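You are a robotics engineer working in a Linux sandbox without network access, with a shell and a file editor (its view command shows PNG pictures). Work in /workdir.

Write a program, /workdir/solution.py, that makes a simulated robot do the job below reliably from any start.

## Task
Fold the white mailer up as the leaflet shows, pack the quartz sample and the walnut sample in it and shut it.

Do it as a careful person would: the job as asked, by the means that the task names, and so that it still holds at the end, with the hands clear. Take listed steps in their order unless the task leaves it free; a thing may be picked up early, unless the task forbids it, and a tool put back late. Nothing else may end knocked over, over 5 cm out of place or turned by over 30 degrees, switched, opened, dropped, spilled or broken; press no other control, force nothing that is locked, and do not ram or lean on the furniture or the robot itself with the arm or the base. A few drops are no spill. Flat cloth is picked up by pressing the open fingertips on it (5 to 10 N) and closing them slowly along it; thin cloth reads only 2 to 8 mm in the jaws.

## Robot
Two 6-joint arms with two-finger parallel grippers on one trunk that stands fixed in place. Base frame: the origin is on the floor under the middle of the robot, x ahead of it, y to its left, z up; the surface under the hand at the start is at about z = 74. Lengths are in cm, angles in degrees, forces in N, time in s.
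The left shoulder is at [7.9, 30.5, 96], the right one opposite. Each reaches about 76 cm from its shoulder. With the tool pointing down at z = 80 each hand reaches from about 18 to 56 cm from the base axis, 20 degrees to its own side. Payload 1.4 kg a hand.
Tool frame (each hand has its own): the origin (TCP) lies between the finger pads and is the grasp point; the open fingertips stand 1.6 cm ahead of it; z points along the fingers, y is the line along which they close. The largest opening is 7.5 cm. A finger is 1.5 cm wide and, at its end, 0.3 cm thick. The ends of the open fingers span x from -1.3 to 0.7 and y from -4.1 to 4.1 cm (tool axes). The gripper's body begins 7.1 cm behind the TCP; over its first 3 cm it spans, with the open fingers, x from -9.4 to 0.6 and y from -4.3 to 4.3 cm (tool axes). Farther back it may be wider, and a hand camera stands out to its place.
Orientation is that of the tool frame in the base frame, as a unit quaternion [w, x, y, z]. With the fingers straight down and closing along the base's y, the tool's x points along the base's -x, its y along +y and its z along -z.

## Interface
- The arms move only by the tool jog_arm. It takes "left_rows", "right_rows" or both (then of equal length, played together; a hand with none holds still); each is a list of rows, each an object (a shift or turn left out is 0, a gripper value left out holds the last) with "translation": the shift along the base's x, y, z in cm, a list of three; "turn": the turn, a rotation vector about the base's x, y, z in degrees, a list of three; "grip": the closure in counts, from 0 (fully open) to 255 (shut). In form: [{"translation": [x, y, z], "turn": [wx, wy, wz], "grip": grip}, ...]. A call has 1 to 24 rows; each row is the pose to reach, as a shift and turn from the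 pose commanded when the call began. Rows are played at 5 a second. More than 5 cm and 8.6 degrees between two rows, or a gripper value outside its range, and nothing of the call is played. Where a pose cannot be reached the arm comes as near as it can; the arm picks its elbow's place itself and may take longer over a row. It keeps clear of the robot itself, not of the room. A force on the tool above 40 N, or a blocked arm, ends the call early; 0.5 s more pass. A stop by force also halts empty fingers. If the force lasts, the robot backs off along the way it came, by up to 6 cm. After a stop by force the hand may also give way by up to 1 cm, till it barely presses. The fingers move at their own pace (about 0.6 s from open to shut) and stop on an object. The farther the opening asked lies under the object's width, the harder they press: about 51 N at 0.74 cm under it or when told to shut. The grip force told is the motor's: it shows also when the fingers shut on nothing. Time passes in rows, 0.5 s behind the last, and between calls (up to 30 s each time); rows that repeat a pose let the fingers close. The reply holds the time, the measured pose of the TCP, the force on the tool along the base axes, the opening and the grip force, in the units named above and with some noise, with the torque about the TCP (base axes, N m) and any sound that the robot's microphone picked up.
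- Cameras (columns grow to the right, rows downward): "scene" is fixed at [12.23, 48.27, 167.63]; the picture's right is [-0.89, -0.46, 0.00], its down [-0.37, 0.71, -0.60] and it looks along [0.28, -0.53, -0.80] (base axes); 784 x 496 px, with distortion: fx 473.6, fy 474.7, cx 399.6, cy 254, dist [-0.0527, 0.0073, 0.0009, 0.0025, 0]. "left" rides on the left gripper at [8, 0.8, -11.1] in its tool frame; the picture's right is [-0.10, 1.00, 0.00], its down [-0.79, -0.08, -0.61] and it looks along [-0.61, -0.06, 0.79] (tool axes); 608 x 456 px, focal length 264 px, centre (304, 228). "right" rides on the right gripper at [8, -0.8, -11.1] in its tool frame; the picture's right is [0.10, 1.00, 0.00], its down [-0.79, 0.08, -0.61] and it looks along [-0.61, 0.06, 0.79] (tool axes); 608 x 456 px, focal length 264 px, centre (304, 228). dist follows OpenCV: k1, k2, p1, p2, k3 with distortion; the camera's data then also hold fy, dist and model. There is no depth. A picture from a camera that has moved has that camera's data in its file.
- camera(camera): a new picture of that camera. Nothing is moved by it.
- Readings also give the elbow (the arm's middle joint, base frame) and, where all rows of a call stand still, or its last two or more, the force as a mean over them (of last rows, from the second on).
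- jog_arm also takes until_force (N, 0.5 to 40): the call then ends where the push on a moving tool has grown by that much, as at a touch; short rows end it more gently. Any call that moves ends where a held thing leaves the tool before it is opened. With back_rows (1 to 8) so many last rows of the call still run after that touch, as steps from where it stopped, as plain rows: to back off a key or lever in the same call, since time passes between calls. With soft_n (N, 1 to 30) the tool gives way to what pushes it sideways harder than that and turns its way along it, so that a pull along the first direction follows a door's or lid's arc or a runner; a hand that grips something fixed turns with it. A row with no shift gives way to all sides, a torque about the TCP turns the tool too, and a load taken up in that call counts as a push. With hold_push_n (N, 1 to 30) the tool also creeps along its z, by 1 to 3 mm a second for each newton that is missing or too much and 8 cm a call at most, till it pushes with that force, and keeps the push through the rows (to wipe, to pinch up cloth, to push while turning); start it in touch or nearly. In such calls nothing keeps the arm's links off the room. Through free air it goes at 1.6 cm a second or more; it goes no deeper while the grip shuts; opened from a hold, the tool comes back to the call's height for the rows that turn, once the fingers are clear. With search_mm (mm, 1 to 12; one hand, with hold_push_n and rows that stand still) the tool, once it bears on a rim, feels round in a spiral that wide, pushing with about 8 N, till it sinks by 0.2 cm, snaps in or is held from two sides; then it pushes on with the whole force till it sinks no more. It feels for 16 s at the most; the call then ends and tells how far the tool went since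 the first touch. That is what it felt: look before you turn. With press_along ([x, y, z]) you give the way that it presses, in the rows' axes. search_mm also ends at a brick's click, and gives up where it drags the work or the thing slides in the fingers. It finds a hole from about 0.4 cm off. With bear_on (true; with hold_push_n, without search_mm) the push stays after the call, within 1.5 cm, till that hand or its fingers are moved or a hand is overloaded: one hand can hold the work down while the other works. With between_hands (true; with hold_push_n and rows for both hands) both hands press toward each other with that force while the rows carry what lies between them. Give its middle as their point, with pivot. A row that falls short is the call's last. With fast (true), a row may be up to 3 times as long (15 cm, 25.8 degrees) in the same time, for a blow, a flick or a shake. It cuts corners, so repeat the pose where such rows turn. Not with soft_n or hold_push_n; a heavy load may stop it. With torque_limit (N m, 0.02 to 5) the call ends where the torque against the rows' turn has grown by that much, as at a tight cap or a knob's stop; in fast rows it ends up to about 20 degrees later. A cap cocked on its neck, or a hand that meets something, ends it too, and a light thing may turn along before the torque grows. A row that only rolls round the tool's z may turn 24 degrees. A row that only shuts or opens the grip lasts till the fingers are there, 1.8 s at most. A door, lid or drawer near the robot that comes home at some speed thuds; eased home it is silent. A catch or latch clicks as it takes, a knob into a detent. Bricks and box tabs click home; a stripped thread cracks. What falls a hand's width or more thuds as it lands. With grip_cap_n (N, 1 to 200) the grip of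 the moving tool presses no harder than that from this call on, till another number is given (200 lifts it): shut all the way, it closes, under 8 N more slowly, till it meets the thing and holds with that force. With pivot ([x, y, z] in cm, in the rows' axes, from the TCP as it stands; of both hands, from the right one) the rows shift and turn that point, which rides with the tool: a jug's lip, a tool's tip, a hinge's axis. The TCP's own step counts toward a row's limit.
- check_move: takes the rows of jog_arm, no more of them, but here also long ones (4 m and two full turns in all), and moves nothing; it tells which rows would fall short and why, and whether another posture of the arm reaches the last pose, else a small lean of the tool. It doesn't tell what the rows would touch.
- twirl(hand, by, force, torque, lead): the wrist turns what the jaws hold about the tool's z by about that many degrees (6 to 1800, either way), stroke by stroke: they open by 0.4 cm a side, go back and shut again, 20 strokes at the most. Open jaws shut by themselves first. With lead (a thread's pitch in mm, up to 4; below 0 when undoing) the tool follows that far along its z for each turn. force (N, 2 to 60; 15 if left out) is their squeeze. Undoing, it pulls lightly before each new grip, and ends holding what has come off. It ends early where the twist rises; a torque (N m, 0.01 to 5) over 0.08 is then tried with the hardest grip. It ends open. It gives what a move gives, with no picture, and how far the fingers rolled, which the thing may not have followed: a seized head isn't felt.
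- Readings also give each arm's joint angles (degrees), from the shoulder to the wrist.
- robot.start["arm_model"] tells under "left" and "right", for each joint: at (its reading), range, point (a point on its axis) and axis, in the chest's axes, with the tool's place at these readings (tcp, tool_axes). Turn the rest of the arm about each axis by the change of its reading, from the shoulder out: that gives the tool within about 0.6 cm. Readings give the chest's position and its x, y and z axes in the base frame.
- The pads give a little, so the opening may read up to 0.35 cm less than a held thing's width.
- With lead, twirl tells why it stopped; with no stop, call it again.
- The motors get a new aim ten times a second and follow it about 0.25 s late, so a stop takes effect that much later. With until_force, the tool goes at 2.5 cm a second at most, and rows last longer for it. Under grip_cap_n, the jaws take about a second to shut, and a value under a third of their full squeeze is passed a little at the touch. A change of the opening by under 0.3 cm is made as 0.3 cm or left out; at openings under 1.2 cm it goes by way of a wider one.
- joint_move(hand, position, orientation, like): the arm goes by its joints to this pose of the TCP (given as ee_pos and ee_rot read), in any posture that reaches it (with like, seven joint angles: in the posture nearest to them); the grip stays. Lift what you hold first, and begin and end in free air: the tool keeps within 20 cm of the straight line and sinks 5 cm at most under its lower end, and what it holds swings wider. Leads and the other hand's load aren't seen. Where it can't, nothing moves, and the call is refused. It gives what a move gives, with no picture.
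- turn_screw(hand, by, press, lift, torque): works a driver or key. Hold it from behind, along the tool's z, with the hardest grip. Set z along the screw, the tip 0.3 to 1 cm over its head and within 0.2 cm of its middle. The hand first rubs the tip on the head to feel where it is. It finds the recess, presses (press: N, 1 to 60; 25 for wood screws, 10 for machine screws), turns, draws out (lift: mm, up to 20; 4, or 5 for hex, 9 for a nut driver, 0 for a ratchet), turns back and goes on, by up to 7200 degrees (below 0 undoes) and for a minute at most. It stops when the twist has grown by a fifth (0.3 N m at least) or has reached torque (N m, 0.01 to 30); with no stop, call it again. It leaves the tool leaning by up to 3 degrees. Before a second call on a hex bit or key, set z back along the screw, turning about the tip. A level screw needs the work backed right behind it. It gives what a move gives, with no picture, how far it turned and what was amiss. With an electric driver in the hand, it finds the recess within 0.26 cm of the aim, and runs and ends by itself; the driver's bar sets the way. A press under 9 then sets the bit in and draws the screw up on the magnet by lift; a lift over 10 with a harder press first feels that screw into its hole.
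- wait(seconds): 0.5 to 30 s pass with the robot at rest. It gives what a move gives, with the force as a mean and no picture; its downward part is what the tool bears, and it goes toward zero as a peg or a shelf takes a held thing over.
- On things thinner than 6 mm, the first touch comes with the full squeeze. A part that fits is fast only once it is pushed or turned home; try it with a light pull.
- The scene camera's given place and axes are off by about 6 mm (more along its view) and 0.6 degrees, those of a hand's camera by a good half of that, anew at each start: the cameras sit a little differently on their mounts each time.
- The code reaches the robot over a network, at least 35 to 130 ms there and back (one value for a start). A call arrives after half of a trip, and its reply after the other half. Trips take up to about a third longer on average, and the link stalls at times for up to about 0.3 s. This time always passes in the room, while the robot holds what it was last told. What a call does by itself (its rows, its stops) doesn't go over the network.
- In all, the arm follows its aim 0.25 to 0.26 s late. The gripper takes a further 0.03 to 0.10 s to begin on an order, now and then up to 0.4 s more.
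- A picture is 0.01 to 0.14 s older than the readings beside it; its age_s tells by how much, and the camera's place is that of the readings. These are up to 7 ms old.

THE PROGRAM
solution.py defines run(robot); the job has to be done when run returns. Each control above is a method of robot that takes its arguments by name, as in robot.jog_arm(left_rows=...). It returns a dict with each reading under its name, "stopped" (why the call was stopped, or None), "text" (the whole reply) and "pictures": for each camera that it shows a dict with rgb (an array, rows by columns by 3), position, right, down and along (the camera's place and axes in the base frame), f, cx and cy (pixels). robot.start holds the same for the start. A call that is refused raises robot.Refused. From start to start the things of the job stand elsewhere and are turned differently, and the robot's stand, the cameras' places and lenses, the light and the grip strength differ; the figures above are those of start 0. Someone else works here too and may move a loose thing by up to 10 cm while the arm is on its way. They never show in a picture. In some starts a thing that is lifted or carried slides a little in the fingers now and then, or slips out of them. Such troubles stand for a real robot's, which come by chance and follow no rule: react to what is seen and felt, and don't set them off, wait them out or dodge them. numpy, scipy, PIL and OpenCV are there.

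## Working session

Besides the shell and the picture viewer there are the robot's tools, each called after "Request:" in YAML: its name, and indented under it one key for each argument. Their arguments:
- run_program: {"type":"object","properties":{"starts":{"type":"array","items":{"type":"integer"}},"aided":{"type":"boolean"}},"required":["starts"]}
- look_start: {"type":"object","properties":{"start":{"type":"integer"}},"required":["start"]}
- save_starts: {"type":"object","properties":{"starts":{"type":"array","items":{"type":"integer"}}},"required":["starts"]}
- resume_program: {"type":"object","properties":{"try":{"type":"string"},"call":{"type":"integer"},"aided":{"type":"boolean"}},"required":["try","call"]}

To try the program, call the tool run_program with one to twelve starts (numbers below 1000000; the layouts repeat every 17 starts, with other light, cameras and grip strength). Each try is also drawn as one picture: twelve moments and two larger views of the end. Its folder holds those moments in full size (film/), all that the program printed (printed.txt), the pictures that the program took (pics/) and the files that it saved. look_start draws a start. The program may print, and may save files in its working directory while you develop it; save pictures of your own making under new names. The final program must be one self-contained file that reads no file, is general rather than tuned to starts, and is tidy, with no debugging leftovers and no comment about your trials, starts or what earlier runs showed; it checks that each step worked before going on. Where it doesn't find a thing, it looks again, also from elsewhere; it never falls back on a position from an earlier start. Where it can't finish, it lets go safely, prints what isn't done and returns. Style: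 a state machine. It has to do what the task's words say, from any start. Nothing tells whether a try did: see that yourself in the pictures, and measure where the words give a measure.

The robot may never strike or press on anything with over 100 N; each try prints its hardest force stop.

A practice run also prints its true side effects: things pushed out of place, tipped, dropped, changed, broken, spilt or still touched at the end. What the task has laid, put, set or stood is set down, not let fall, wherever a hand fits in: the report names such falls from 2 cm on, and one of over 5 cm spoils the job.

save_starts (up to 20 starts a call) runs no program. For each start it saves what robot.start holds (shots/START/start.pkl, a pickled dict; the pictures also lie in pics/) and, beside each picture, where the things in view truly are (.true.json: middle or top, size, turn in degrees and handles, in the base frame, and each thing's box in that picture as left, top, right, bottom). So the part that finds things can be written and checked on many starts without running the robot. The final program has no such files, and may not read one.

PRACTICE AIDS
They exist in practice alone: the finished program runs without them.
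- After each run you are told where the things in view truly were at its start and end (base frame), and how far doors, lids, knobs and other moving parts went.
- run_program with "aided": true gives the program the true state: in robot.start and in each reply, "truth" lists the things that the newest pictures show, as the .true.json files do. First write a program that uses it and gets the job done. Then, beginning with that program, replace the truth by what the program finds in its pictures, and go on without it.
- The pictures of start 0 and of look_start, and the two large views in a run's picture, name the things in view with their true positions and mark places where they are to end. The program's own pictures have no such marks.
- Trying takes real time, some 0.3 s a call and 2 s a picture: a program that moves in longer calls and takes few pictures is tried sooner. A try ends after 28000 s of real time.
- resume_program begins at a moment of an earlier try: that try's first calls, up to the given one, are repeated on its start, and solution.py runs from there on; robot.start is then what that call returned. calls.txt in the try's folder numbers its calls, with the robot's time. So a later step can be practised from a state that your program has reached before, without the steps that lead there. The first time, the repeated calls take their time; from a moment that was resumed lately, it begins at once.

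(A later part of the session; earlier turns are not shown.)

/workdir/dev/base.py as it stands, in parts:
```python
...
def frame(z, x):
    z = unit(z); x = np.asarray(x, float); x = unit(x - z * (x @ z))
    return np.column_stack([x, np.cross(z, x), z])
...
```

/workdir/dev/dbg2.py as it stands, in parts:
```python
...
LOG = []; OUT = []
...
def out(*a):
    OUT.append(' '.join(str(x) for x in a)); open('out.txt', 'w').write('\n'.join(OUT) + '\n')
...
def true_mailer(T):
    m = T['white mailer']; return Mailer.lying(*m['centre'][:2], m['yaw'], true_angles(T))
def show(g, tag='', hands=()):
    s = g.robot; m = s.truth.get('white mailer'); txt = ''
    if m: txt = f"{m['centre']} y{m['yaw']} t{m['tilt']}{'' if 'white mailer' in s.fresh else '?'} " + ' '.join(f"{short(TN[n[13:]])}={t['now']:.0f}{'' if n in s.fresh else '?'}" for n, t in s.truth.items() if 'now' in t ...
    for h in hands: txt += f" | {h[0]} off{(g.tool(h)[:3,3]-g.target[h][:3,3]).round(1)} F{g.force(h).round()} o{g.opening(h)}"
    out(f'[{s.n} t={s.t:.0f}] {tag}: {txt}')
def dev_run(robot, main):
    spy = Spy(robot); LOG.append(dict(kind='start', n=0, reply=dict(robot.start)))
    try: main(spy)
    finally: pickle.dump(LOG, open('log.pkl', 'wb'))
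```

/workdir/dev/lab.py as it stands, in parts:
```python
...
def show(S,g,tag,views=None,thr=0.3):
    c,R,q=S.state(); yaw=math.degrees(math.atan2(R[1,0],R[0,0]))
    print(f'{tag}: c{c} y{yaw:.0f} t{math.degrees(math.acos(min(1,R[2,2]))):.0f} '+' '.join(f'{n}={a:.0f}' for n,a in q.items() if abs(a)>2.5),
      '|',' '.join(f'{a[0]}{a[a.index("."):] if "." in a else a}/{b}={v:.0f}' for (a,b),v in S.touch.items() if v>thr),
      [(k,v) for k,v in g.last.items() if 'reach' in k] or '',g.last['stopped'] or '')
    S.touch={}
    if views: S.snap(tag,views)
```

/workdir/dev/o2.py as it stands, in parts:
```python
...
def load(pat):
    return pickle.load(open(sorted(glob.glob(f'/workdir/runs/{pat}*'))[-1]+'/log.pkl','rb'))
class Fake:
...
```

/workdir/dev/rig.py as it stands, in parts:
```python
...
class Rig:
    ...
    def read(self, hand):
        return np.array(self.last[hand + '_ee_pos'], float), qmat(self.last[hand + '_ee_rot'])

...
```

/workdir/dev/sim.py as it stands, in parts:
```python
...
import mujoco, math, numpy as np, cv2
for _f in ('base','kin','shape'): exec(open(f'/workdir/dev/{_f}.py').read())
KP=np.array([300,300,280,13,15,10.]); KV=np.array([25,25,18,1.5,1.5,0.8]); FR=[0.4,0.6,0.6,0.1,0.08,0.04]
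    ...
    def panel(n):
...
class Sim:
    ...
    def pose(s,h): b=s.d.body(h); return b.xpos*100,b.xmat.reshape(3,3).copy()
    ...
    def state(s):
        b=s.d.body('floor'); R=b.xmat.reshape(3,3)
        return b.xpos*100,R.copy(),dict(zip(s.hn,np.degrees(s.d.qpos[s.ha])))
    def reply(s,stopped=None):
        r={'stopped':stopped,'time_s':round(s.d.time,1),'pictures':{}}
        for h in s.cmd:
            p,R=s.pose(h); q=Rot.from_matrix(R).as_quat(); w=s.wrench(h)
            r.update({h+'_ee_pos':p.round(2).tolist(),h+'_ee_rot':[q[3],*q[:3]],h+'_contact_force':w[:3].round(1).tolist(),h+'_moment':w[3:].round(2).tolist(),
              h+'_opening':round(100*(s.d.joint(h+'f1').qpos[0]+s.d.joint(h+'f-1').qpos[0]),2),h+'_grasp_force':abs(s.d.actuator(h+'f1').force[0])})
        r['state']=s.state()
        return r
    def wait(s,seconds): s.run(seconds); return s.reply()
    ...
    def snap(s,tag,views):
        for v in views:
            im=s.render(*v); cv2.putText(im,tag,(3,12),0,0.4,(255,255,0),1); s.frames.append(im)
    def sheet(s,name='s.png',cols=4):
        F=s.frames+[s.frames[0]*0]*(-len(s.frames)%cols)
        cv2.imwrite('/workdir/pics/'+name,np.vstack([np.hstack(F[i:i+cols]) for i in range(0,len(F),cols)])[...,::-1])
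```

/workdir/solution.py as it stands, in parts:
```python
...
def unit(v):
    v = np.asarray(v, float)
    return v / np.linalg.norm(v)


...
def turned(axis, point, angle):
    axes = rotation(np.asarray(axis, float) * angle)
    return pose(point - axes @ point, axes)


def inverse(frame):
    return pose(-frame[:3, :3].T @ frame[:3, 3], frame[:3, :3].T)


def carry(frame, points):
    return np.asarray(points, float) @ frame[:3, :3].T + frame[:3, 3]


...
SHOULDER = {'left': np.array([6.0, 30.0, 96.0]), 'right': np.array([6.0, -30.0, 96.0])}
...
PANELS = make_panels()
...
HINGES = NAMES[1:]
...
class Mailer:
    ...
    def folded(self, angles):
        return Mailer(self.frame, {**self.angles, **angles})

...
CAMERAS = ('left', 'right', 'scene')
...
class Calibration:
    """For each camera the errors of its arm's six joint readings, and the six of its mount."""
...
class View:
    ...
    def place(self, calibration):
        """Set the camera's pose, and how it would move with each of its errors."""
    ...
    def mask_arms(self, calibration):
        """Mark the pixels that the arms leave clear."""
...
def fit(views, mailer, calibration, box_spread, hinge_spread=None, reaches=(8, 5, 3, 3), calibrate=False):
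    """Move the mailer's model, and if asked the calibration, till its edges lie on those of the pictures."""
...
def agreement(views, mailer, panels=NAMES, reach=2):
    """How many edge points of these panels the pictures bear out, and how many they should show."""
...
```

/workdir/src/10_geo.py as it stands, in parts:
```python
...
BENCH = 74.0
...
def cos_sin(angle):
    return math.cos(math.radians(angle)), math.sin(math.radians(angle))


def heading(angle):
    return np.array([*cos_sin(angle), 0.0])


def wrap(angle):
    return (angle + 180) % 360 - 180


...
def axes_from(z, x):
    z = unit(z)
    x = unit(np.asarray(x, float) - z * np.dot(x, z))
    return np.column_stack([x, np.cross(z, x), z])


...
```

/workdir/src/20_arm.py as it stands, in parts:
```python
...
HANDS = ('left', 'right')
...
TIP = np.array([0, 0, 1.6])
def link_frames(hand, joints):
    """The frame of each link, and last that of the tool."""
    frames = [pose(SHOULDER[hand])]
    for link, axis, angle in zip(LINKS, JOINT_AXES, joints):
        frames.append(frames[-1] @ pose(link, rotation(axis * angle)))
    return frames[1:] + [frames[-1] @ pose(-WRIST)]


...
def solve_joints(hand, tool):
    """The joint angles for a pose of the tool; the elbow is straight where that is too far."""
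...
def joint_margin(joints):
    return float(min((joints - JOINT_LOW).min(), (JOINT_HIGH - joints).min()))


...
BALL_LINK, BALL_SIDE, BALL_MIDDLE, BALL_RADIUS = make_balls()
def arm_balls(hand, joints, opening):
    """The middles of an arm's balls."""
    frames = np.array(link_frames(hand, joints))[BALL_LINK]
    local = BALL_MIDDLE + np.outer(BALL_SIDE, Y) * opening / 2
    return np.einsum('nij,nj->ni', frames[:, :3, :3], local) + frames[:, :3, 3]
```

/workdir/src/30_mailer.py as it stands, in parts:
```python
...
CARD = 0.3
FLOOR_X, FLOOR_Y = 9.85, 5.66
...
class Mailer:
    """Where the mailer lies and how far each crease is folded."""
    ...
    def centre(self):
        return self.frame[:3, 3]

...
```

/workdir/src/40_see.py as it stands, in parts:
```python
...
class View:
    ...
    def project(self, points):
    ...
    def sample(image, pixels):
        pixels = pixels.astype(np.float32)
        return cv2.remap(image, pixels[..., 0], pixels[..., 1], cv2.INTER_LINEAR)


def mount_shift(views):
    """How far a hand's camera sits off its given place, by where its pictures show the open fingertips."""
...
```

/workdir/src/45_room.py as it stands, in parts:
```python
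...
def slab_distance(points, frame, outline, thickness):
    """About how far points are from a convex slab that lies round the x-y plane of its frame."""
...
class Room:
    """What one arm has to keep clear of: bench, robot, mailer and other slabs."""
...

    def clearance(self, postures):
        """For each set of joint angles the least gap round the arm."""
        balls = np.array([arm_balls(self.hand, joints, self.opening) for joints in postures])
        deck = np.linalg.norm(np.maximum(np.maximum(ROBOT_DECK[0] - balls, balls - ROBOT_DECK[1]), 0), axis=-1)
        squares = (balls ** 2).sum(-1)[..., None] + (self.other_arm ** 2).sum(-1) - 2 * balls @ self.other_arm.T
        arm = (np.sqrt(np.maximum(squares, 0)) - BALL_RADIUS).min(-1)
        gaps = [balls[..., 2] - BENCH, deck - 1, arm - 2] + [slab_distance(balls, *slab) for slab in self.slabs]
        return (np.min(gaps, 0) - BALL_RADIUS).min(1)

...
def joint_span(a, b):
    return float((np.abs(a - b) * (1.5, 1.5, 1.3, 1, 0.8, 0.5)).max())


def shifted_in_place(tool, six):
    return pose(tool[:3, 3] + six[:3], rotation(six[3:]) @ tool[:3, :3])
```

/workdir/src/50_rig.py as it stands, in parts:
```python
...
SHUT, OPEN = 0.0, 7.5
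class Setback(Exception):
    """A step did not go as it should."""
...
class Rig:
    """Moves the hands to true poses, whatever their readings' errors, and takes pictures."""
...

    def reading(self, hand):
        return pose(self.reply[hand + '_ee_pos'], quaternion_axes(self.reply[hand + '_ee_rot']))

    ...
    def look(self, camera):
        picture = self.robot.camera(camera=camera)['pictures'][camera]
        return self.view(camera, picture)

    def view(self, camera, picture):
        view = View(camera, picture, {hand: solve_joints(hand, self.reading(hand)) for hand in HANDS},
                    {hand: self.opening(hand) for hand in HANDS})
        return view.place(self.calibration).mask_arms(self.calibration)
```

```bash
cd /workdir/src
python - <<'E'
s=open('45_room.py').read()
s=s.replace('''    def clearance(self, postures):
        """For each set of joint angles the least gap round the arm."""''','''    def clearance(self, postures, fingers=True):
        """For each set of joint angles the least gap round the arm, with or without its fingers."""''')
s=s.replace("        return (np.min(gaps, 0) - BALL_RADIUS).min(1)","        return (np.min(gaps, 0) - BALL_RADIUS)[:, fingers | (BALL_SIDE == 0)].min(1)")
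open('45_room.py','w').write(s)
E
cat > 60_job.py <<'E'
# ------------------------------------------------------------------ the job

class Stance:
    """Poses of a hand, given in the mailer's frame, mirrored in x if asked, with heights above the bench."""

    def __init__(self, mailer, mirror=1):
        self.origin = np.array([*mailer.centre[:2], BENCH])
        self.axes = np.column_stack([mirror * heading(mailer.yaw), heading(mailer.yaw + 90), Z])

    def point(self, place):
        return self.origin + self.axes @ place

    def local(self, point):
        return self.axes.T @ (point - self.origin)

    def hand(self, tip, lean=(0, 0), camera=180, aside=0.0):
        """The fingertips at tip, the wrist leaning toward +x and +y by lean, the camera on the side of that heading.

        With aside, the point that far from the fingertips' middle, to the left of the camera's side, is at tip."""
        back = self.axes @ [*np.tan(np.radians(lean)), 1]
        axes = axes_from(-back, self.axes @ heading(camera))
        across = -axes[:, 1] * np.linalg.det(self.axes)
        return pose(self.point(tip) - axes @ TIP - aside * across, axes)


def behind(angle, radius, gap=0.45):
    """Where, across a crease and above the bench, a fingertip pushes its flap to this angle."""
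    c, s = cos_sin(angle)
    return radius * c + gap * s, CARD / 2 + radius * s - gap * c


def other(hand):
    return HANDS[1 - HANDS.index(hand)]


class Worker:
    """What is known of the bench, and the motions and looks that all steps share."""

    def __init__(self, robot):
        self.rig = Rig(robot)
        self.mailer = None
        self.edge = None
        self.samples = {}

    def room(self, hand, mailer=None):
        rig, mate = self.rig, other(hand)
        return Room(hand, rig.opening(hand), arm_balls(mate, rig.joints(mate), rig.opening(mate)),
                    mailer or self.mailer, [])

    def merit(self, hand, path, mailer=None):
        """How roomy a list of poses is, for the joints and for all but the fingers."""
        postures = [solve_joints(hand, tool) for tool in path]
        return min(min(map(joint_margin, postures)) / 4, self.room(hand, mailer).clearance(postures, False).min())

    def go(self, hand, tool, opening=None):
        """Bring a hand to a pose by a clear way."""
        rig, room = self.rig, self.room(hand)
        opening = rig.jaws[hand] if opening is None else opening
        room.opening = max(room.opening, opening)
        goal = solve_joints(hand, tool)
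        way = room.way(rig.joints(hand), goal) if joint_margin(goal) > 0 else None
        if way is None:
            raise Setback(f'the {hand} hand finds no clear way')
        path = [link_frames(hand, joints)[6] for a, b in zip(way, way[1:])
                for joints in np.linspace(a, b, int(joint_span(a, b) / 6) + 2)[1:]]
        self.move({hand: path}, {hand: opening}, step=4, rest=1)

    def move(self, paths, jaws=None, **options):
        if not self.rig.move(paths, jaws, **options):
            raise Setback('a move was cut short')

    def park(self, hand):
        side = 1 if hand == 'left' else -1
        self.go(hand, pose((26, side * 44, 94), axes_from(-Z, heading(180 + side * 35))))


E
cat > 70_walls.py <<'E'
class WallFolder(Worker):
    """Raises the back and front walls while a side flap points at the robot."""

    def crosswise(self):
        """The stance with x away from the robot, the hand on the lid's side and the one on the front's."""
        lid_left = abs(wrap(self.mailer.yaw)) < 90
        return (Stance(self.mailer, 1), 'left', 'right') if lid_left else (Stance(self.mailer, -1), 'right', 'left')

    def slip_under(self, presser, pusher, side, rim):
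        """Tip the blank over the bench's edge, and set a fingertip under the flap that ends at y = side * rim."""
        at, _, _ = self.crosswise()
        pivot = at.local((self.edge, self.mailer.centre[1], BENCH))[0]

        def scoop(inside, height=0.75):
            return at.hand((3, side * (rim - inside), height), (0, side * 57))
        self.go(pusher, scoop(-3, 2), SHUT)
        presses = [[at.hand((pivot - 4, y, z), (lean, tilt), camera) for z in (3, -0.7)]
                   for lean in (15, 28, 40) for y in (0, -3) for tilt in (0, -12, 12) for camera in (90, -90)]
        above, down = max(presses, key=lambda path: min(2.5, self.merit(presser, path)))
        self.go(presser, above, SHUT)
        self.move({presser: [down], pusher: [scoop(-2)]}, step=0.8, rest=2)
        self.trace('tipped')
        self.move({pusher: [scoop(2.2)]}, step=1)
        self.move({presser: [above], pusher: [scoop(2.2, 1.2)]}, step=0.8)
        self.trace('under')

    def hold_floor(self, hand, holds):
        """Press the floor to the bench; holds are functions that give a pose for each height."""
        hold = max(holds, key=lambda h: min(2.5, self.merit(hand, [h(0.3)])))
        self.go(hand, hold(2.5), SHUT)
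        self.move({hand: [hold(-0.9)]}, step=0.8, rest=1)
        return hold

    def raise_back(self):
        at, pusher, holder = self.crosswise()
        self.slip_under(holder, pusher, 1, 28.7)
        hold = self.hold_floor(holder, [lambda z: at.hand((0, -3.5, z), (0, -48))])
        self.trace('held')

        def push(angle, radius, lean):
            y, z = behind(angle, radius)
            return at.hand((0, FLOOR_Y + y, z), (0, lean))
        self.move({pusher: [at.hand((x, y, z), (0, 57)) for x, y, z in ((3, 26, 5), (2, 23.5, 7), (1, 18, 5), (0, 12, 3))]},
                  step=2)
        self.trace('in')
        self.move({pusher: [push(angle, 4.8, lean) for angle, lean in ((50, 57), (75, 52), (100, 45), (120, 35), (138, 25))]},
                  step=1)
        self.trace('138')
        self.move({holder: [hold(1), at.hand((0, -20, 2), (0, -55))]})
        self.trace('alone')
        self.move({pusher: [push(148, 4.8, 18), push(160, 4.8, 10)]}, step=0.6)
        self.rig.wait(8)
        self.trace('creased')
        self.move({pusher: [push(angle, 4.8, lean) for angle, lean in ((140, 22), (120, 35), (100, 45), (70, 50))]}, step=1.2)
        self.observe({'back': 93})

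    def raise_front(self):
        at, holder, pusher = self.crosswise()
        self.slip_under(holder, pusher, -1, 12.0)
        self.hold_floor(holder, [lambda z, x=x, lean=lean, camera=camera: at.hand((x, 1.5, z), (lean, -8), camera)
                                 for x in (-4, -6) for lean in (-30, -20, -10, 0) for camera in (180, 0)])
        self.trace('held')

        def push(angle, lean, x=3):
            y, z = behind(angle, 4.6)
            return at.hand((x, -FLOOR_Y - y, z), (0, -lean))
        sweep = [push(angle, lean) for angle, lean in ((25, 57), (50, 55), (75, 52), (100, 45), (120, 40), (140, 35), (160, 30))]
        self.move({pusher: sweep}, step=1)
        self.rig.wait(8)
        self.trace('creased')
        self.move({pusher: sweep[:1:-1]}, step=1.2)
        self.move({holder: [shifted_in_place(self.rig.target[holder], np.array([0, 0, 3, 0, 0, 0]))]})
        self.observe({'front': 90})


E
cd ../dev; cat > lab2.py <<'E'
import sys,glob; sys.path.insert(0,'/workdir/dev')
import sim
for _f in sorted(glob.glob('/workdir/src/[1-8]*.py')): exec(compile(open(_f).read(),_f,'exec'))
np.set_printoptions(suppress=True,precision=1,linewidth=200)
def short(n): return ''.join(w[0] for w in n[:-1].split()) + n[-1] if n[-1] in '+-' else n
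class Lab:
    views=(); tags=None; quiet=False
    def setup(s,S,edge):
        s.S=S; s.edge=edge; s.sync()
    def sync(s):
        c,R,q=s.S.state(); s.mailer=Mailer(pose(c,R),q)
    def observe(s,*a,**k): s.sync(); s.trace('seen')
    def trace(s,tag):
        S=s.S; c,R,q=S.state(); yaw=math.degrees(math.atan2(R[1,0],R[0,0]))
        if not s.quiet: print(f'{tag}: c{c} y{yaw:.0f} t{math.degrees(math.acos(min(1,R[2,2]))):.0f} '+' '.join(f'{short(n)}={a:.0f}' for n,a in q.items() if abs(a)>2.5),
          '|',' '.join(f'{a[0]+a[a.index("."):] if "." in a else short(a)}/{short(b) if "." not in b else b}={v:.0f}' for (a,b),v in S.touch.items() if v>0.5))
        S.touch={}
        if s.views and (s.tags is None or tag in s.tags): S.snap(tag,s.views)
def lab(cls,edge,c,yaw,angles={},views=(),tags=None,**k):
    S=sim.Sim(edge=edge,c=c,yaw=yaw,angles=angles,**k); J=type('J',(Lab,cls),{})(S); J.setup(S,edge); J.views=views; J.tags=tags; return J
def attempt(J,*steps):
    try:
        for f in steps: f()
    except Setback as e:
        import traceback; print('SETBACK',e,J.rig.reply['stopped'],[(k,v) for k,v in J.rig.reply.items() if 'reach' in k],[f'{t.name}:{t.lineno}' for t in traceback.extract_tb(e.__traceback__)][1:]); J.tags=None; J.trace('failed')
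    if J.S.frames: J.S.sheet()
E
cat > /tmp/b2.py <<'E'
exec(open('/workdir/dev/lab2.py').read())
for edge in map(float,sys.argv[1:]):
    J=lab(WallFolder,edge,(np.clip(38,edge+12,edge+16),-5),0,views=[(180,15)])
    attempt(J,J.raise_back,J.raise_front)
E
time python /tmp/b2.py 23
```

```text
tipped: c[37.7 -5.  76.9] y0 t10  | r.f+0/i-=5
under: c[37.8 -5.4 74.2] y-1 t0 back=3 lid=4 | r.f+0/i-=8 l.f-0/tuck=5
held: c[37.8 -5.2 74.2] y-1 t0 back=3 lid=5 tuck=3 | l.f-0/tuck=5 r.f+0/floor=24
SETBACK a move was cut short force [] ['raise_back:43', 'move:70']
failed: c[37.9 -5.4 74.2] y-1 t0 back=4 lid=41 tuck=4 | l.f-0/tuck=12 r.f+0/floor=32 l.f-1/tuck=12 l.body/tuck=39 l.f-2/tuck=10 l.f+0/lid=27
real	0m3.826s
user	0m3.834s
sys	0m0.090s
```

```bash
cd /workdir
cat > /tmp/e.py <<'E'
exec(open('/workdir/dev/o2.py').read())
ims=[]
for n in range(17):
    s=pickle.load(open(f'/workdir/shots/{n}/start.pkl','rb')); g=Rig(Fake(s)); v=g.view('scene',s['pictures']['scene'])
    xs=np.arange(105,10,-1/2.4); ys=np.arange(80,-80,-1/2.4); Yy,Xx=np.meshgrid(ys,xs)
    uv,d=v.project(np.stack([Xx,Yy,Xx*0+74],-1)); im=v.sample(v.rgb,uv)
    for x in range(20,101,20):
        for y in range(-60,61,20): cv2.circle(im,(int((80-y)*2.4),int((105-x)*2.4)),2 if y else 3,(255,0,0),-1)
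    cv2.putText(im,str(n),(4,14),0,.5,(255,0,255),2); ims.append(im)
sheet(ims,4)
E
python /tmp/e.py
```

```text
(no output)
```

View /workdir/pics/a.png

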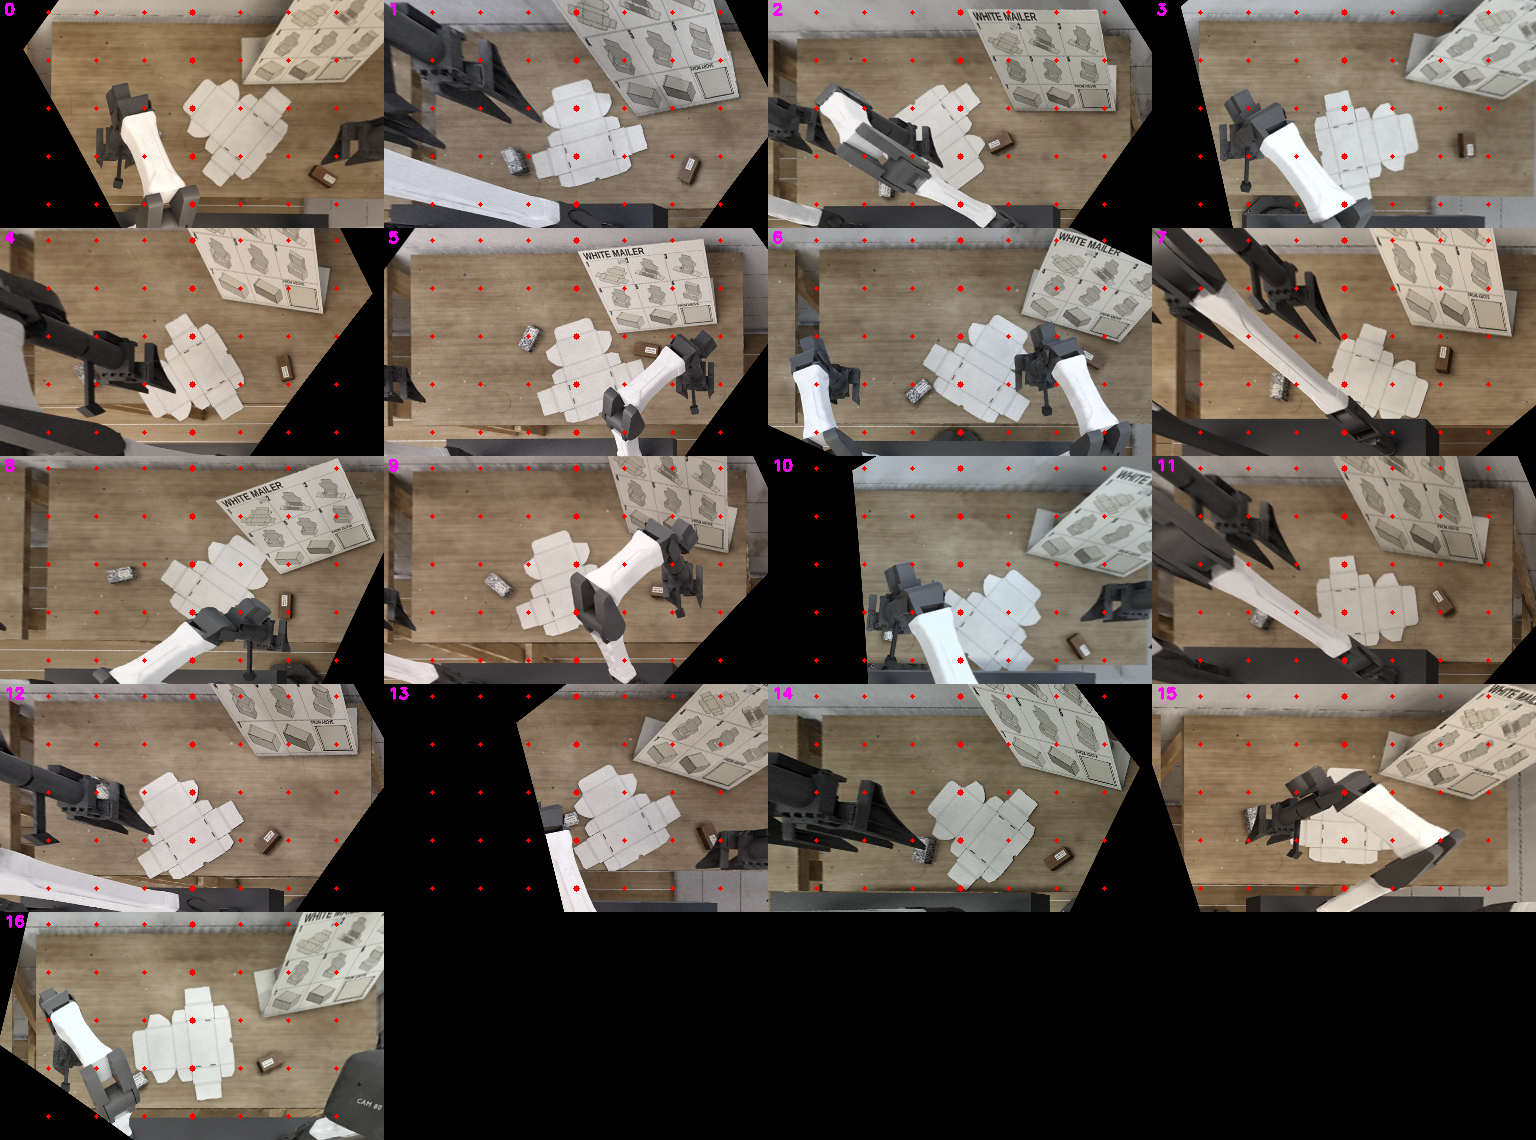

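```bash
cd /workdir/src
python - <<'E'
s=open('60_job.py').read()
s=s.replace('''                    mailer or self.mailer, [])''','''                    mailer or self.mailer, self.fixtures + [(f, SAMPLE_OUTLINE, SAMPLE[2]) for f in self.samples.values()])''')
s=s.replace('''        self.samples = {}
''','''        self.samples = {}
        self.fixtures = []
''')
s=s.replace('''class Stance:''','''SAMPLE = np.array([10.0, 5.0, 1.8])
SAMPLE_OUTLINE = np.array([(5, 2.5, 0), (-5, 2.5, 0), (-5, -2.5, 0), (5, -2.5, 0)], float)
OWN_SIDE = {'left': 1, 'right': -1}
ON_BENCH = np.array([1, 1, 0, 0, 0, 3.0])


def leaning(toward, lean, camera):
    """The tool's axes with its wrist leaning toward one heading and its camera on the side of another."""
    c, s = cos_sin(lean)
    return axes_from(-c * Z - s * heading(toward), heading(camera))


def raised(tool, height):
    return pose(tool[:3, 3] + height * Z, tool[:3, :3])


def withdrawn(tool, distance):
    return tool @ pose(-distance * Z)


class Stance:''',1)
s=s[:s.index("    def park(")]+'''    def park(self, hand):
        side = OWN_SIDE[hand]
        self.go(hand, pose((26, side * 44, 94), leaning(0, 0, 180 + side * 35)))

    def viewpoints(self, hand, target, count=150):
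        """Roomy poses from which a hand's camera sees a point past its fingers."""
        random, room, found = np.random.default_rng(1), self.room(hand), []
        for _ in range(count * 6):
            axes = leaning(random.uniform(0, 360), random.uniform(0, 60), random.uniform(0, 360))
            sight = axes @ unit((-0.36, 0, 0.93))
            tool = pose(target - sight * random.uniform(23, 30) - axes @ (8, 0, -11.1), axes)
            if sight[2] < -0.55 and joint_margin(solve_joints(hand, tool)) > 8:
                found.append(tool)
        gaps = room.clearance([solve_joints(hand, tool) for tool in found[:count]]) if found else []
        return [tool for tool, gap in zip(found, gaps) if gap > 3]

    def calibrate(self):
        """Learn the errors of joints and cameras from pictures of the flat blank."""
        rig, views, errors = self.rig, [], np.zeros((3, 12))
        for hand in HANDS:
            tools = self.viewpoints(hand, carry(self.mailer.frame, (0, 2, 0)))
            postures = np.array([solve_joints(hand, tool) for tool in tools]) * (2, 1, 1, 1, 2, 0.5)
            chosen = [0]
            while len(chosen) < 7:
                chosen.append(int(np.linalg.norm(postures[:, None] - postures[chosen], axis=2).min(1).argmax()))
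            for index in sorted(chosen[1:], key=lambda k: postures[k, 5]):
                self.go(hand, tools[index], OPEN)
                views.append(rig.look(hand))
            errors[CAMERAS.index(hand), 6:9] = mount_shift(views[-6:])
            self.park(hand)
        views.append(rig.look('scene'))
        for view in views:
            view.place(Calibration(errors)).mask_arms(Calibration(errors))
        mailer, calibration = fit(views, self.mailer, Calibration(errors), ON_BENCH, None, (30, 20, 12, 8, 5, 3, 2), True)
        found, expected = agreement(views, mailer)
        if found < 0.8 * expected:
            raise Setback('the pictures of the blank do not agree')
        self.mailer = mailer
        rig.recalibrate(calibration)

    def observe(self, expected=None, spread=None, box=ON_BENCH, reaches=(16, 10, 6, 4, 3, 2)):
        guess = self.mailer.folded(expected or {})
        views = [self.rig.look(camera) for camera in CAMERAS]
        spread = {**dict.fromkeys(HINGES, 1.0), **dict.fromkeys(expected or {}, 8.0), **(spread or {})}
        self.mailer, _ = fit(views, guess, self.rig.calibration, box, spread, reaches)
        self.views = views
        self.trace('seen')


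'''
open('60_job.py','w').write(s)
s=open('50_rig.py').read()
s=s.replace('''    def reading(self, hand):''','''    def recalibrate(self, calibration):
        self.calibration = calibration
        self.target = {hand: self.tool(hand) for hand in HANDS}

    def reading(self, hand):''')
open('50_rig.py','w').write(s)
E
cat > 65_drag.py <<'E'
def on_card(mailer, point, margin=1.5):
    """Whether a point lies well inside the flat blank."""
    ring = point + margin * np.array([heading(k * 60) for k in range(6)])
    return all(min(slab_distance(p, mailer.frame, panel.outline, 5) for panel in PANELS.values()) < 0.15 for p in ring)


class Dragger(Worker):
    """Slides the flat blank about under two fingertips."""

    def drag(self, goal):
        for _ in range(6):
            shift, turn = goal.centre - self.mailer.centre, wrap(goal.yaw - self.mailer.yaw)
            if abs(shift[0]) < 1 and abs(shift[1]) < 2.5 and abs(turn) < 4:
                return
            share = min(1.0, 60 / max(abs(turn), 1))
            self.stroke(shift, turn * share)
        raise Setback('the blank will not slide into place')

    def stroke(self, shift, turn):
        start = self.mailer

        def lying(share):
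            return Mailer.lying(*(start.centre + share * shift)[:2], start.yaw + share * turn)

        def course(hand, point, lean):
            path = []
            for share in np.linspace(0, 1, 5):
                tip = carry(lying(share).frame @ inverse(start.frame), point)
                toward = math.degrees(math.atan2(*(SHOULDER[hand] - tip)[1::-1]))
                axes = leaning(toward - 40 * OWN_SIDE[hand], lean, toward)
                path.append(pose((*tip[:2], BENCH - 0.1) - axes @ TIP, axes))
            return path

        plans = []
        for dx, dy in sorted(itertools.product((0, -5, 4, -9), (0, -5, 5, -10, 10)), key=lambda d: math.hypot(*d)):
            plan = {}
            for hand in HANDS:
                point = start.centre + (dx, dy, 0) + 9 * OWN_SIDE[hand] * heading(90 - turn / 2)
                paths = [course(hand, point, lean) for lean in (15, 28, 40)]
                if on_card(start, point) and min(carry(tool, TIP)[0] for tool in paths[0]) > self.edge + 1.5:
                    plan[hand] = max(((min(2.0, self.merit(hand, path)), path) for path in paths), key=lambda p: p[0])
            if len(plan) == 2:
                plans.append((min(merit for merit, _ in plan.values()), {h: path for h, (_, path) in plan.items()}))
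                if plans[-1][0] >= 2:
                    break
        if not plans:
            raise Setback('the blank is out of reach')
        paths = max(plans, key=lambda p: p[0])[1]
        for hand in HANDS:
            self.go(hand, raised(paths[hand][0], 3), SHUT)
        self.move({hand: [raised(path[0], 0.8), path[0], path[0]] for hand, path in paths.items()}, step=1)
        self.move({hand: path[1:] + [raised(path[-1], h) for h in (0, 0.1, 0.2, 0.3, 0.4, 0.6, 3)]
                   for hand, path in paths.items()}, step=1.2)
        self.mailer = lying(1)
        self.move({hand: [withdrawn(raised(path[-1], 8), 6)] for hand, path in paths.items()})
        self.observe(box=2 * ON_BENCH, reaches=(40, 25, 15, 8, 5, 3, 2))


E
cd ../dev; cat > aid2.py <<'E'
EDGES={48.6:22.7,41.5:18.2,53.5:18,43.6:23.5,48.4:32,39.0:23,40.3:23.5,42.5:23,45.5:28,46.0:27,31.3:18.3,38.2:19,38.3:25,44.4:27.5,39.6:18.5,44.5:21.3,49.9:23.5}
class Aid:
    def trace(s, tag, hands=HANDS):
        if tag == 'seen':
            m = s.mailer; out(f"      seen {m.centre.round(1)} y{m.yaw:.1f} " + ' '.join(f'{short(n)}={a:.0f}' for n, a in m.angles.items() if abs(a) > 1.5), ['%d/%d' % agreement([v], m) for v in s.views]); hands = ()
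        show(s.rig, tag, hands)
    def begin(s):
        robot = s.rig.robot; robot.rig = s.rig
        for h in HANDS: s.park(h)
        s.rig.look('scene'); T = robot.truth; s.mailer = true_mailer(T)
        s.edge = EDGES[min(EDGES, key=lambda k: abs(k - s.mailer.centre[0]))]
        s.fixtures = [(pose((78, -45, 89)), np.array([(21,30,0),(-21,30,0),(-21,-30,0),(21,-30,0)], float), 30)]
        s.calibrate(); out(s.rig.calibration.errors[:2].round(1))
    def save(s):
        LOG.append(dict(kind='state', n=s.rig.robot.n, reply={})); out('SAVE', s.rig.robot.n)
        state = dict(errors=s.rig.calibration.errors.round(3).tolist(), frame=s.mailer.frame.round(5).tolist(), angles={k: round(float(a), 1) for k, a in s.mailer.angles.items()}, edge=s.edge, command={h: c.round(5).tolist() for h, c in s.rig.command.items()}, target={h: c.round(5).tolist() for h, c in s.rig.target.items()}, jaws={h: float(j) for h, j in s.rig.jaws.items()}, samples={k: f.round(4).tolist() for k, f in s.samples.items()})
        open(f'state{s.rig.robot.n}.txt', 'w').write('STATE=' + repr(state) + '\n')
    def restore(s):
        s.rig.robot.rig = s.rig; s.rig.calibration = Calibration(np.array(STATE['errors'])); s.mailer = Mailer(np.array(STATE['frame']), STATE['angles']); s.edge = STATE['edge']
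        s.rig.command = {h: np.array(c) for h, c in STATE['command'].items()}; s.rig.target = {h: np.array(c) for h, c in STATE['target'].items()}; s.rig.jaws = STATE['jaws']; s.samples = {k: np.array(f) for k, f in STATE['samples'].items()}
        s.fixtures = [(pose((78, -45, 89)), np.array([(21,30,0),(-21,30,0),(-21,-30,0),(21,-30,0)], float), 30)]
def run(robot):
    def guarded(spy):
        try: main(spy)
        except Exception as e:
            import traceback; out('FAIL', repr(e), [f'{t.name}:{t.lineno}' for t in traceback.extract_tb(e.__traceback__)][2:])
            for c in CAMERAS: spy.camera(camera=c)
    dev_run(robot, guarded)
E
cat > c2.py <<'E'
class Exp(WallFolder, Dragger):
    def pinch_test(self):
        at, K, F = self.crosswise()
        pivot = at.local((self.edge, self.mailer.centre[1], BENCH))[0]; tilt = 14; X0 = 3.2
        h = (X0 - pivot) * math.tan(math.radians(tilt)) + 0.15
        def jaws(r, a, z, roll=0):
            c, s = cos_sin(a); T = at.hand((X0, -FLOOR_Y - r*c, z + r*s), (0, -(90 - a)), 180)
            return turned(at.axes[:, 1] * np.linalg.det(at.axes), carry(T, TIP), -roll) @ T
        self.go(F, jaws(9.5, 17, h - 1.8, tilt), 4.0)
        presses = [[at.hand((pivot - 4, y, z), (lean, t), camera) for z in (3, 0.3 - 4*math.tan(math.radians(tilt)) - 0.25)]
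                   for lean in (15, 28, 40) for y in (0, 3) for t in (0, 12) for camera in (90, -90)]
        above, down = max(presses, key=lambda path: min(2.5, self.merit(K, path)))
        self.go(K, above, SHUT); self.move({K: [down]}, step=0.7, rest=2); self.trace('tipped'); self.rig.look(F)
        self.move({F: [jaws(3.0, 17, h - 1.2, tilt)]}, step=1); self.trace('in')
        self.move({}, {F: SHUT}, rest=4); self.trace('pinched')
        self.move({K: [above, raised(above, 8)]}, step=1.5); self.rig.look(F); self.park(K); self.rig.look('scene'); self.trace('held')
        self.move({F: [jaws(3.0, 25, 0.3)]}, step=1, turn=4); self.trace('down')
        self.save()
        def wall(r, a): 
            c, s = cos_sin(a); R = axes_from(at.axes @ [0, c, -s], at.axes @ [-1, 0, 0]); return pose(at.point((X0, -FLOOR_Y - r*c, 0.15 + r*s)) - R @ TIP, R)
        last = 25
        for a, dwell in ((60, 10), (100, 10), (140, 10), (140, 25)):
            self.move({F: [wall(3, b) for b in np.linspace(last, a, 8)]}, turn=4); self.trace(f'at {a}', [F]); self.rig.wait(dwell); self.trace(f'held {a}', [F])
            last = 0.58 * a
            self.move({F: [wall(3, b) for b in np.linspace(a, last, 5)]}, turn=7); self.move({}, {F: 3.0}, rest=2); self.trace('open', [F]); self.rig.look('scene')
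            self.move({}, {F: SHUT}, rest=3)
        self.move({}, {F: 3.0}, rest=2); self.move({F: [withdrawn(self.rig.target[F], 8)]}); self.trace('end')
def main(robot):
    J = type('J', (Aid, Exp), {})(robot); J.begin()
    yaw = 0 if abs(wrap(J.mailer.yaw)) < 90 else 180
    J.drag(Mailer.lying(np.clip(38, J.edge + 12, J.edge + 16), -4 if yaw == 0 else 4, yaw)); J.save()
    J.pinch_test()
E
cd ..; cat > b.sh <<'E'
#!/bin/bash
# b.sh experiment [statefile]
cd /workdir; cat src/[1-8]*.py dev/dbg2.py dev/aid2.py $2 dev/$1.py > solution.py; python -c "exec(open('solution.py').read())"
E
cat > o.sh <<'E'
#!/bin/bash
cd /workdir; n=$(ls -d runs/* | tail -1 | cut -c6-8); for d in runs/${n}_*; do echo "== $d"; cat $d/out.txt; done; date
E
chmod +x b.sh o.sh; ./b.sh c2; cat > /tmp/b2.py <<'E'
exec(open('/workdir/dev/lab2.py').read())
exec(open('/workdir/dev/c2.py').read())
Rig.look=lambda *a:None; Lab.save=lambda s:None; _t=Lab.trace; Lab.trace=lambda s,t,h=0:_t(s,t)
for c,yaw,edge in (((43.6,-1.7),-167,23.5),((53.5,13.6),126,18)):
    J=lab(Exp,edge,c,yaw)
    attempt(J,lambda:J.drag(Mailer.lying(np.clip(38,edge+12,edge+16),4,180)),J.pinch_test)
E
time python /tmp/b2.py
```

```text
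seen: c[42.5 -0.4 74.2] y-168 t0  | l.f-0/front=24 r.f+0/back=70 r.f+0/floor=41 l.f+0/front=1 l.f-0/bench=10
seen: c[41.7  0.7 74.2] y-168 t0  | l.f-0/front=27 r.f+0/back=65 r.f+0/floor=37
seen: c[41.1  1.4 74.2] y-169 t0  | l.f-0/front=19 r.f+0/back=48
seen: c[40.7  2.  74.2] y-170 t0  | l.f-0/front=20 r.f+0/back=49
seen: c[40.3  2.3 74.2] y-170 t0  | l.f-0/front=15 r.f+0/back=40
seen: c[40.1  2.6 74.2] y-171 t0  | l.f-0/front=15 r.f+0/back=39
SETBACK the blank will not slide into place None [] ['<lambda>:6', 'drag:17']
failed: c[40.1  2.6 74.2] y-171 t0  | 
seen: c[46.4 11.  74.2] y134 t0  | r.f+0/back=21 l.f-0/front=44 l.f-0/floor=57 r.f+0/lid=35 l.f-0/back=44 l.f-0/be+=48
seen: c[43.   9.2 74.2] y139 t0  | l.f-0/front=24 r.f+0/back=26 l.f-0/floor=64 r.f+0/lid=26 l.f-0/o+=23
seen: c[40.9  7.8 74.2] y144 t0  | l.f-0/front=74 r.f+0/back=32 l.f-0/floor=65 r.f+0/lid=10 l.f-0/o+=14
seen: c[39.6  6.8 74.2] y147 t0  | l.f-0/front=32 r.f+0/back=29 l.f-0/floor=85
seen: c[38.8  6.2 74.2] y150 t0  | l.f-0/front=29 r.f+0/back=29 l.f-0/floor=63
seen: c[38.2  5.8 74.2] y152 t0  | l.f-0/front=42 r.f+0/back=22 l.f-0/floor=30
SETBACK the blank will not slide into place None [] ['<lambda>:6', 'drag:17']
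failed: c[38.2  5.8 74.2] y152 t0  | 
real	0m34.860s
user	0m33.473s
sys	0m0.147s
```

```bash
cd /workdir; cat > /tmp/b2.py <<'E'
exec(open('/workdir/dev/lab2.py').read())
exec(open('/workdir/dev/c2.py').read())
Rig.look=lambda *a:None; Lab.save=lambda s:None; _t=Lab.trace; Lab.trace=lambda s,t,h=0:_t(s,t)
for edge in (23.5,18):
    J=lab(Exp,edge,(np.clip(38,edge+12,edge+16),4),180,views=[(180,10)] if edge>20 else ())
    attempt(J,J.pinch_test)
E
time python /tmp/b2.py
```

```text
tipped: c[37.5  4.  77.6] y-180 t13  | r.f+0/i+=3
in: c[37.5  4.  77.7] y-180 t14  | r.f+0/i+=2
pinched: c[37.5  4.  77.2] y180 t12 front=16 | r.f+0/i+=4 l.f+0/front=28 l.f-0/front=28
held: c[37.5  4.1 76.8] y180 t12 front=15 be+=6 o+=7 w+=5 | l.f+0/front=36 l.f-0/front=34 r.f+0/i+=2
down: c[37.7  4.1 74.4] y180 t3 front=21 back=3 be+=3 o+=3 w+=3 | l.f+0/front=29 l.f-0/front=28
at 60: c[37.6  3.7 74.4] y180 t3 front=56 back=3 be+=3 w+=3 | l.f+0/front=26 l.f-0/front=26
held 60: c[37.6  3.7 74.4] y180 t3 front=56 back=3 be+=3 w+=3 | l.f+0/front=26 l.f-0/front=27
open: c[37.5  4.2 74.2] y180 t0 front=33 be+=3 w+=3 | l.f+0/front=26 l.f-0/front=27
at 100: c[37.6  3.6 74.4] y179 t2 front=96 be+=3 w+=3 | l.f+0/front=29 l.f-0/front=28
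held 100: c[37.5  3.7 74.3] y180 t2 front=97 be+=3 w+=3 | l.f+0/front=31 l.f-0/front=29
open: c[37.4  4.2 74.2] y-180 t0 front=58 fe+=3 be+=3 w+=3 | l.f+0/front=31 l.f-0/front=29
SETBACK a move was cut short None [('left hand out of reach', 'row 17 [41.2  7.3 78.1] [-38.  78.  31.  91.  24. -42.]')] ['pinch_test:23', 'move:91']
failed: c[37.5  3.7 74.3] y180 t2 front=114 be+=3 w+=3 | l.f+0/front=30 l.f-0/front=28
tipped: c[33.5  4.3 77.3] y-179 t11  | r.f+0/i+=5
in: c[33.5  4.3 77.3] y-179 t11  | r.f+0/i+=3
pinched: c[33.4  4.1 77.5] y-180 t12 front=16 | l.f+0/front=52 r.f+0/i+=4 l.f-0/front=49 l.f+1/front=32 l.f-1/front=24
held: c[33.5  4.2 77. ] y-180 t13 front=15 be+=7 o+=8 w+=5 | l.f+0/front=49 l.f-0/front=58 r.f+0/i+=2 l.f+1/front=19 l.f-1/front=31 r.f+0/platform=24 r.f-0/platform=26
down: c[33.5  4.1 74.5] y-180 t3 front=21 back=3 be+=4 o+=4 w+=3 | l.f+0/front=38 l.f+1/front=13 l.f-0/front=45 l.f-1/front=20
at 60: c[33.3  3.5 74.5] y180 t4 front=54 back=3 be+=4 w+=3 | l.f+0/front=27 l.f+1/front=12 l.f-0/front=45 l.f-1/front=19
held 60: c[33.3  3.7 74.4] y180 t3 front=56 back=3 be+=4 w+=3 | l.f+0/front=26 l.f+1/front=5 l.f-0/front=27
open: c[33.2  4.3 74.2] y180 t0 front=33 be+=4 w+=3 | l.f+0/front=26 l.f-0/front=27 l.f+1/front=7
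at 100: c[33.3  3.6 74.4] y180 t2 front=96 be+=4 w+=3 | l.f+0/front=30 l.f-0/front=28
held 100: c[33.3  3.6 74.4] y180 t2 front=97 be+=4 w+=3 | l.f+0/front=30 l.f-0/front=28 l.f-1/front=3 l.f+1/front=4
open: c[33.2  4.2 74.2] y-180 t0 front=58 fe+=3 be+=4 w+=3 | l.f+0/front=26 l.f+1/front=4 l.f-0/front=27 l.f-1/front=4
SETBACK a move was cut short None [('left hand out of reach', 'row 19 [37.2  6.8 77.8] [-43.  76.  38.  93.  27. -50.]')] ['pinch_test:23', 'move:91']
failed: c[33.3  3.7 74.3] y180 t2 front=122 be+=4 w+=3 | l.f+0/front=30 l.f-0/front=28
real	0m28.205s
user	0m26.826s
sys	0m0.104s
```

```bash
cd /workdir; sed -i 's/((60, 10), (100, 10), (140, 10), (140, 25))/((32, 10), (60, 10), (105, 10), (105, 30))/; s/\[above, raised(above, 8)\]/[above, withdrawn(above, 8)]/; s/last = 0.58 \* a/last = max(22, 0.58 * a)/' dev/c2.py; ./b.sh c2
```

```text
(no output)
```

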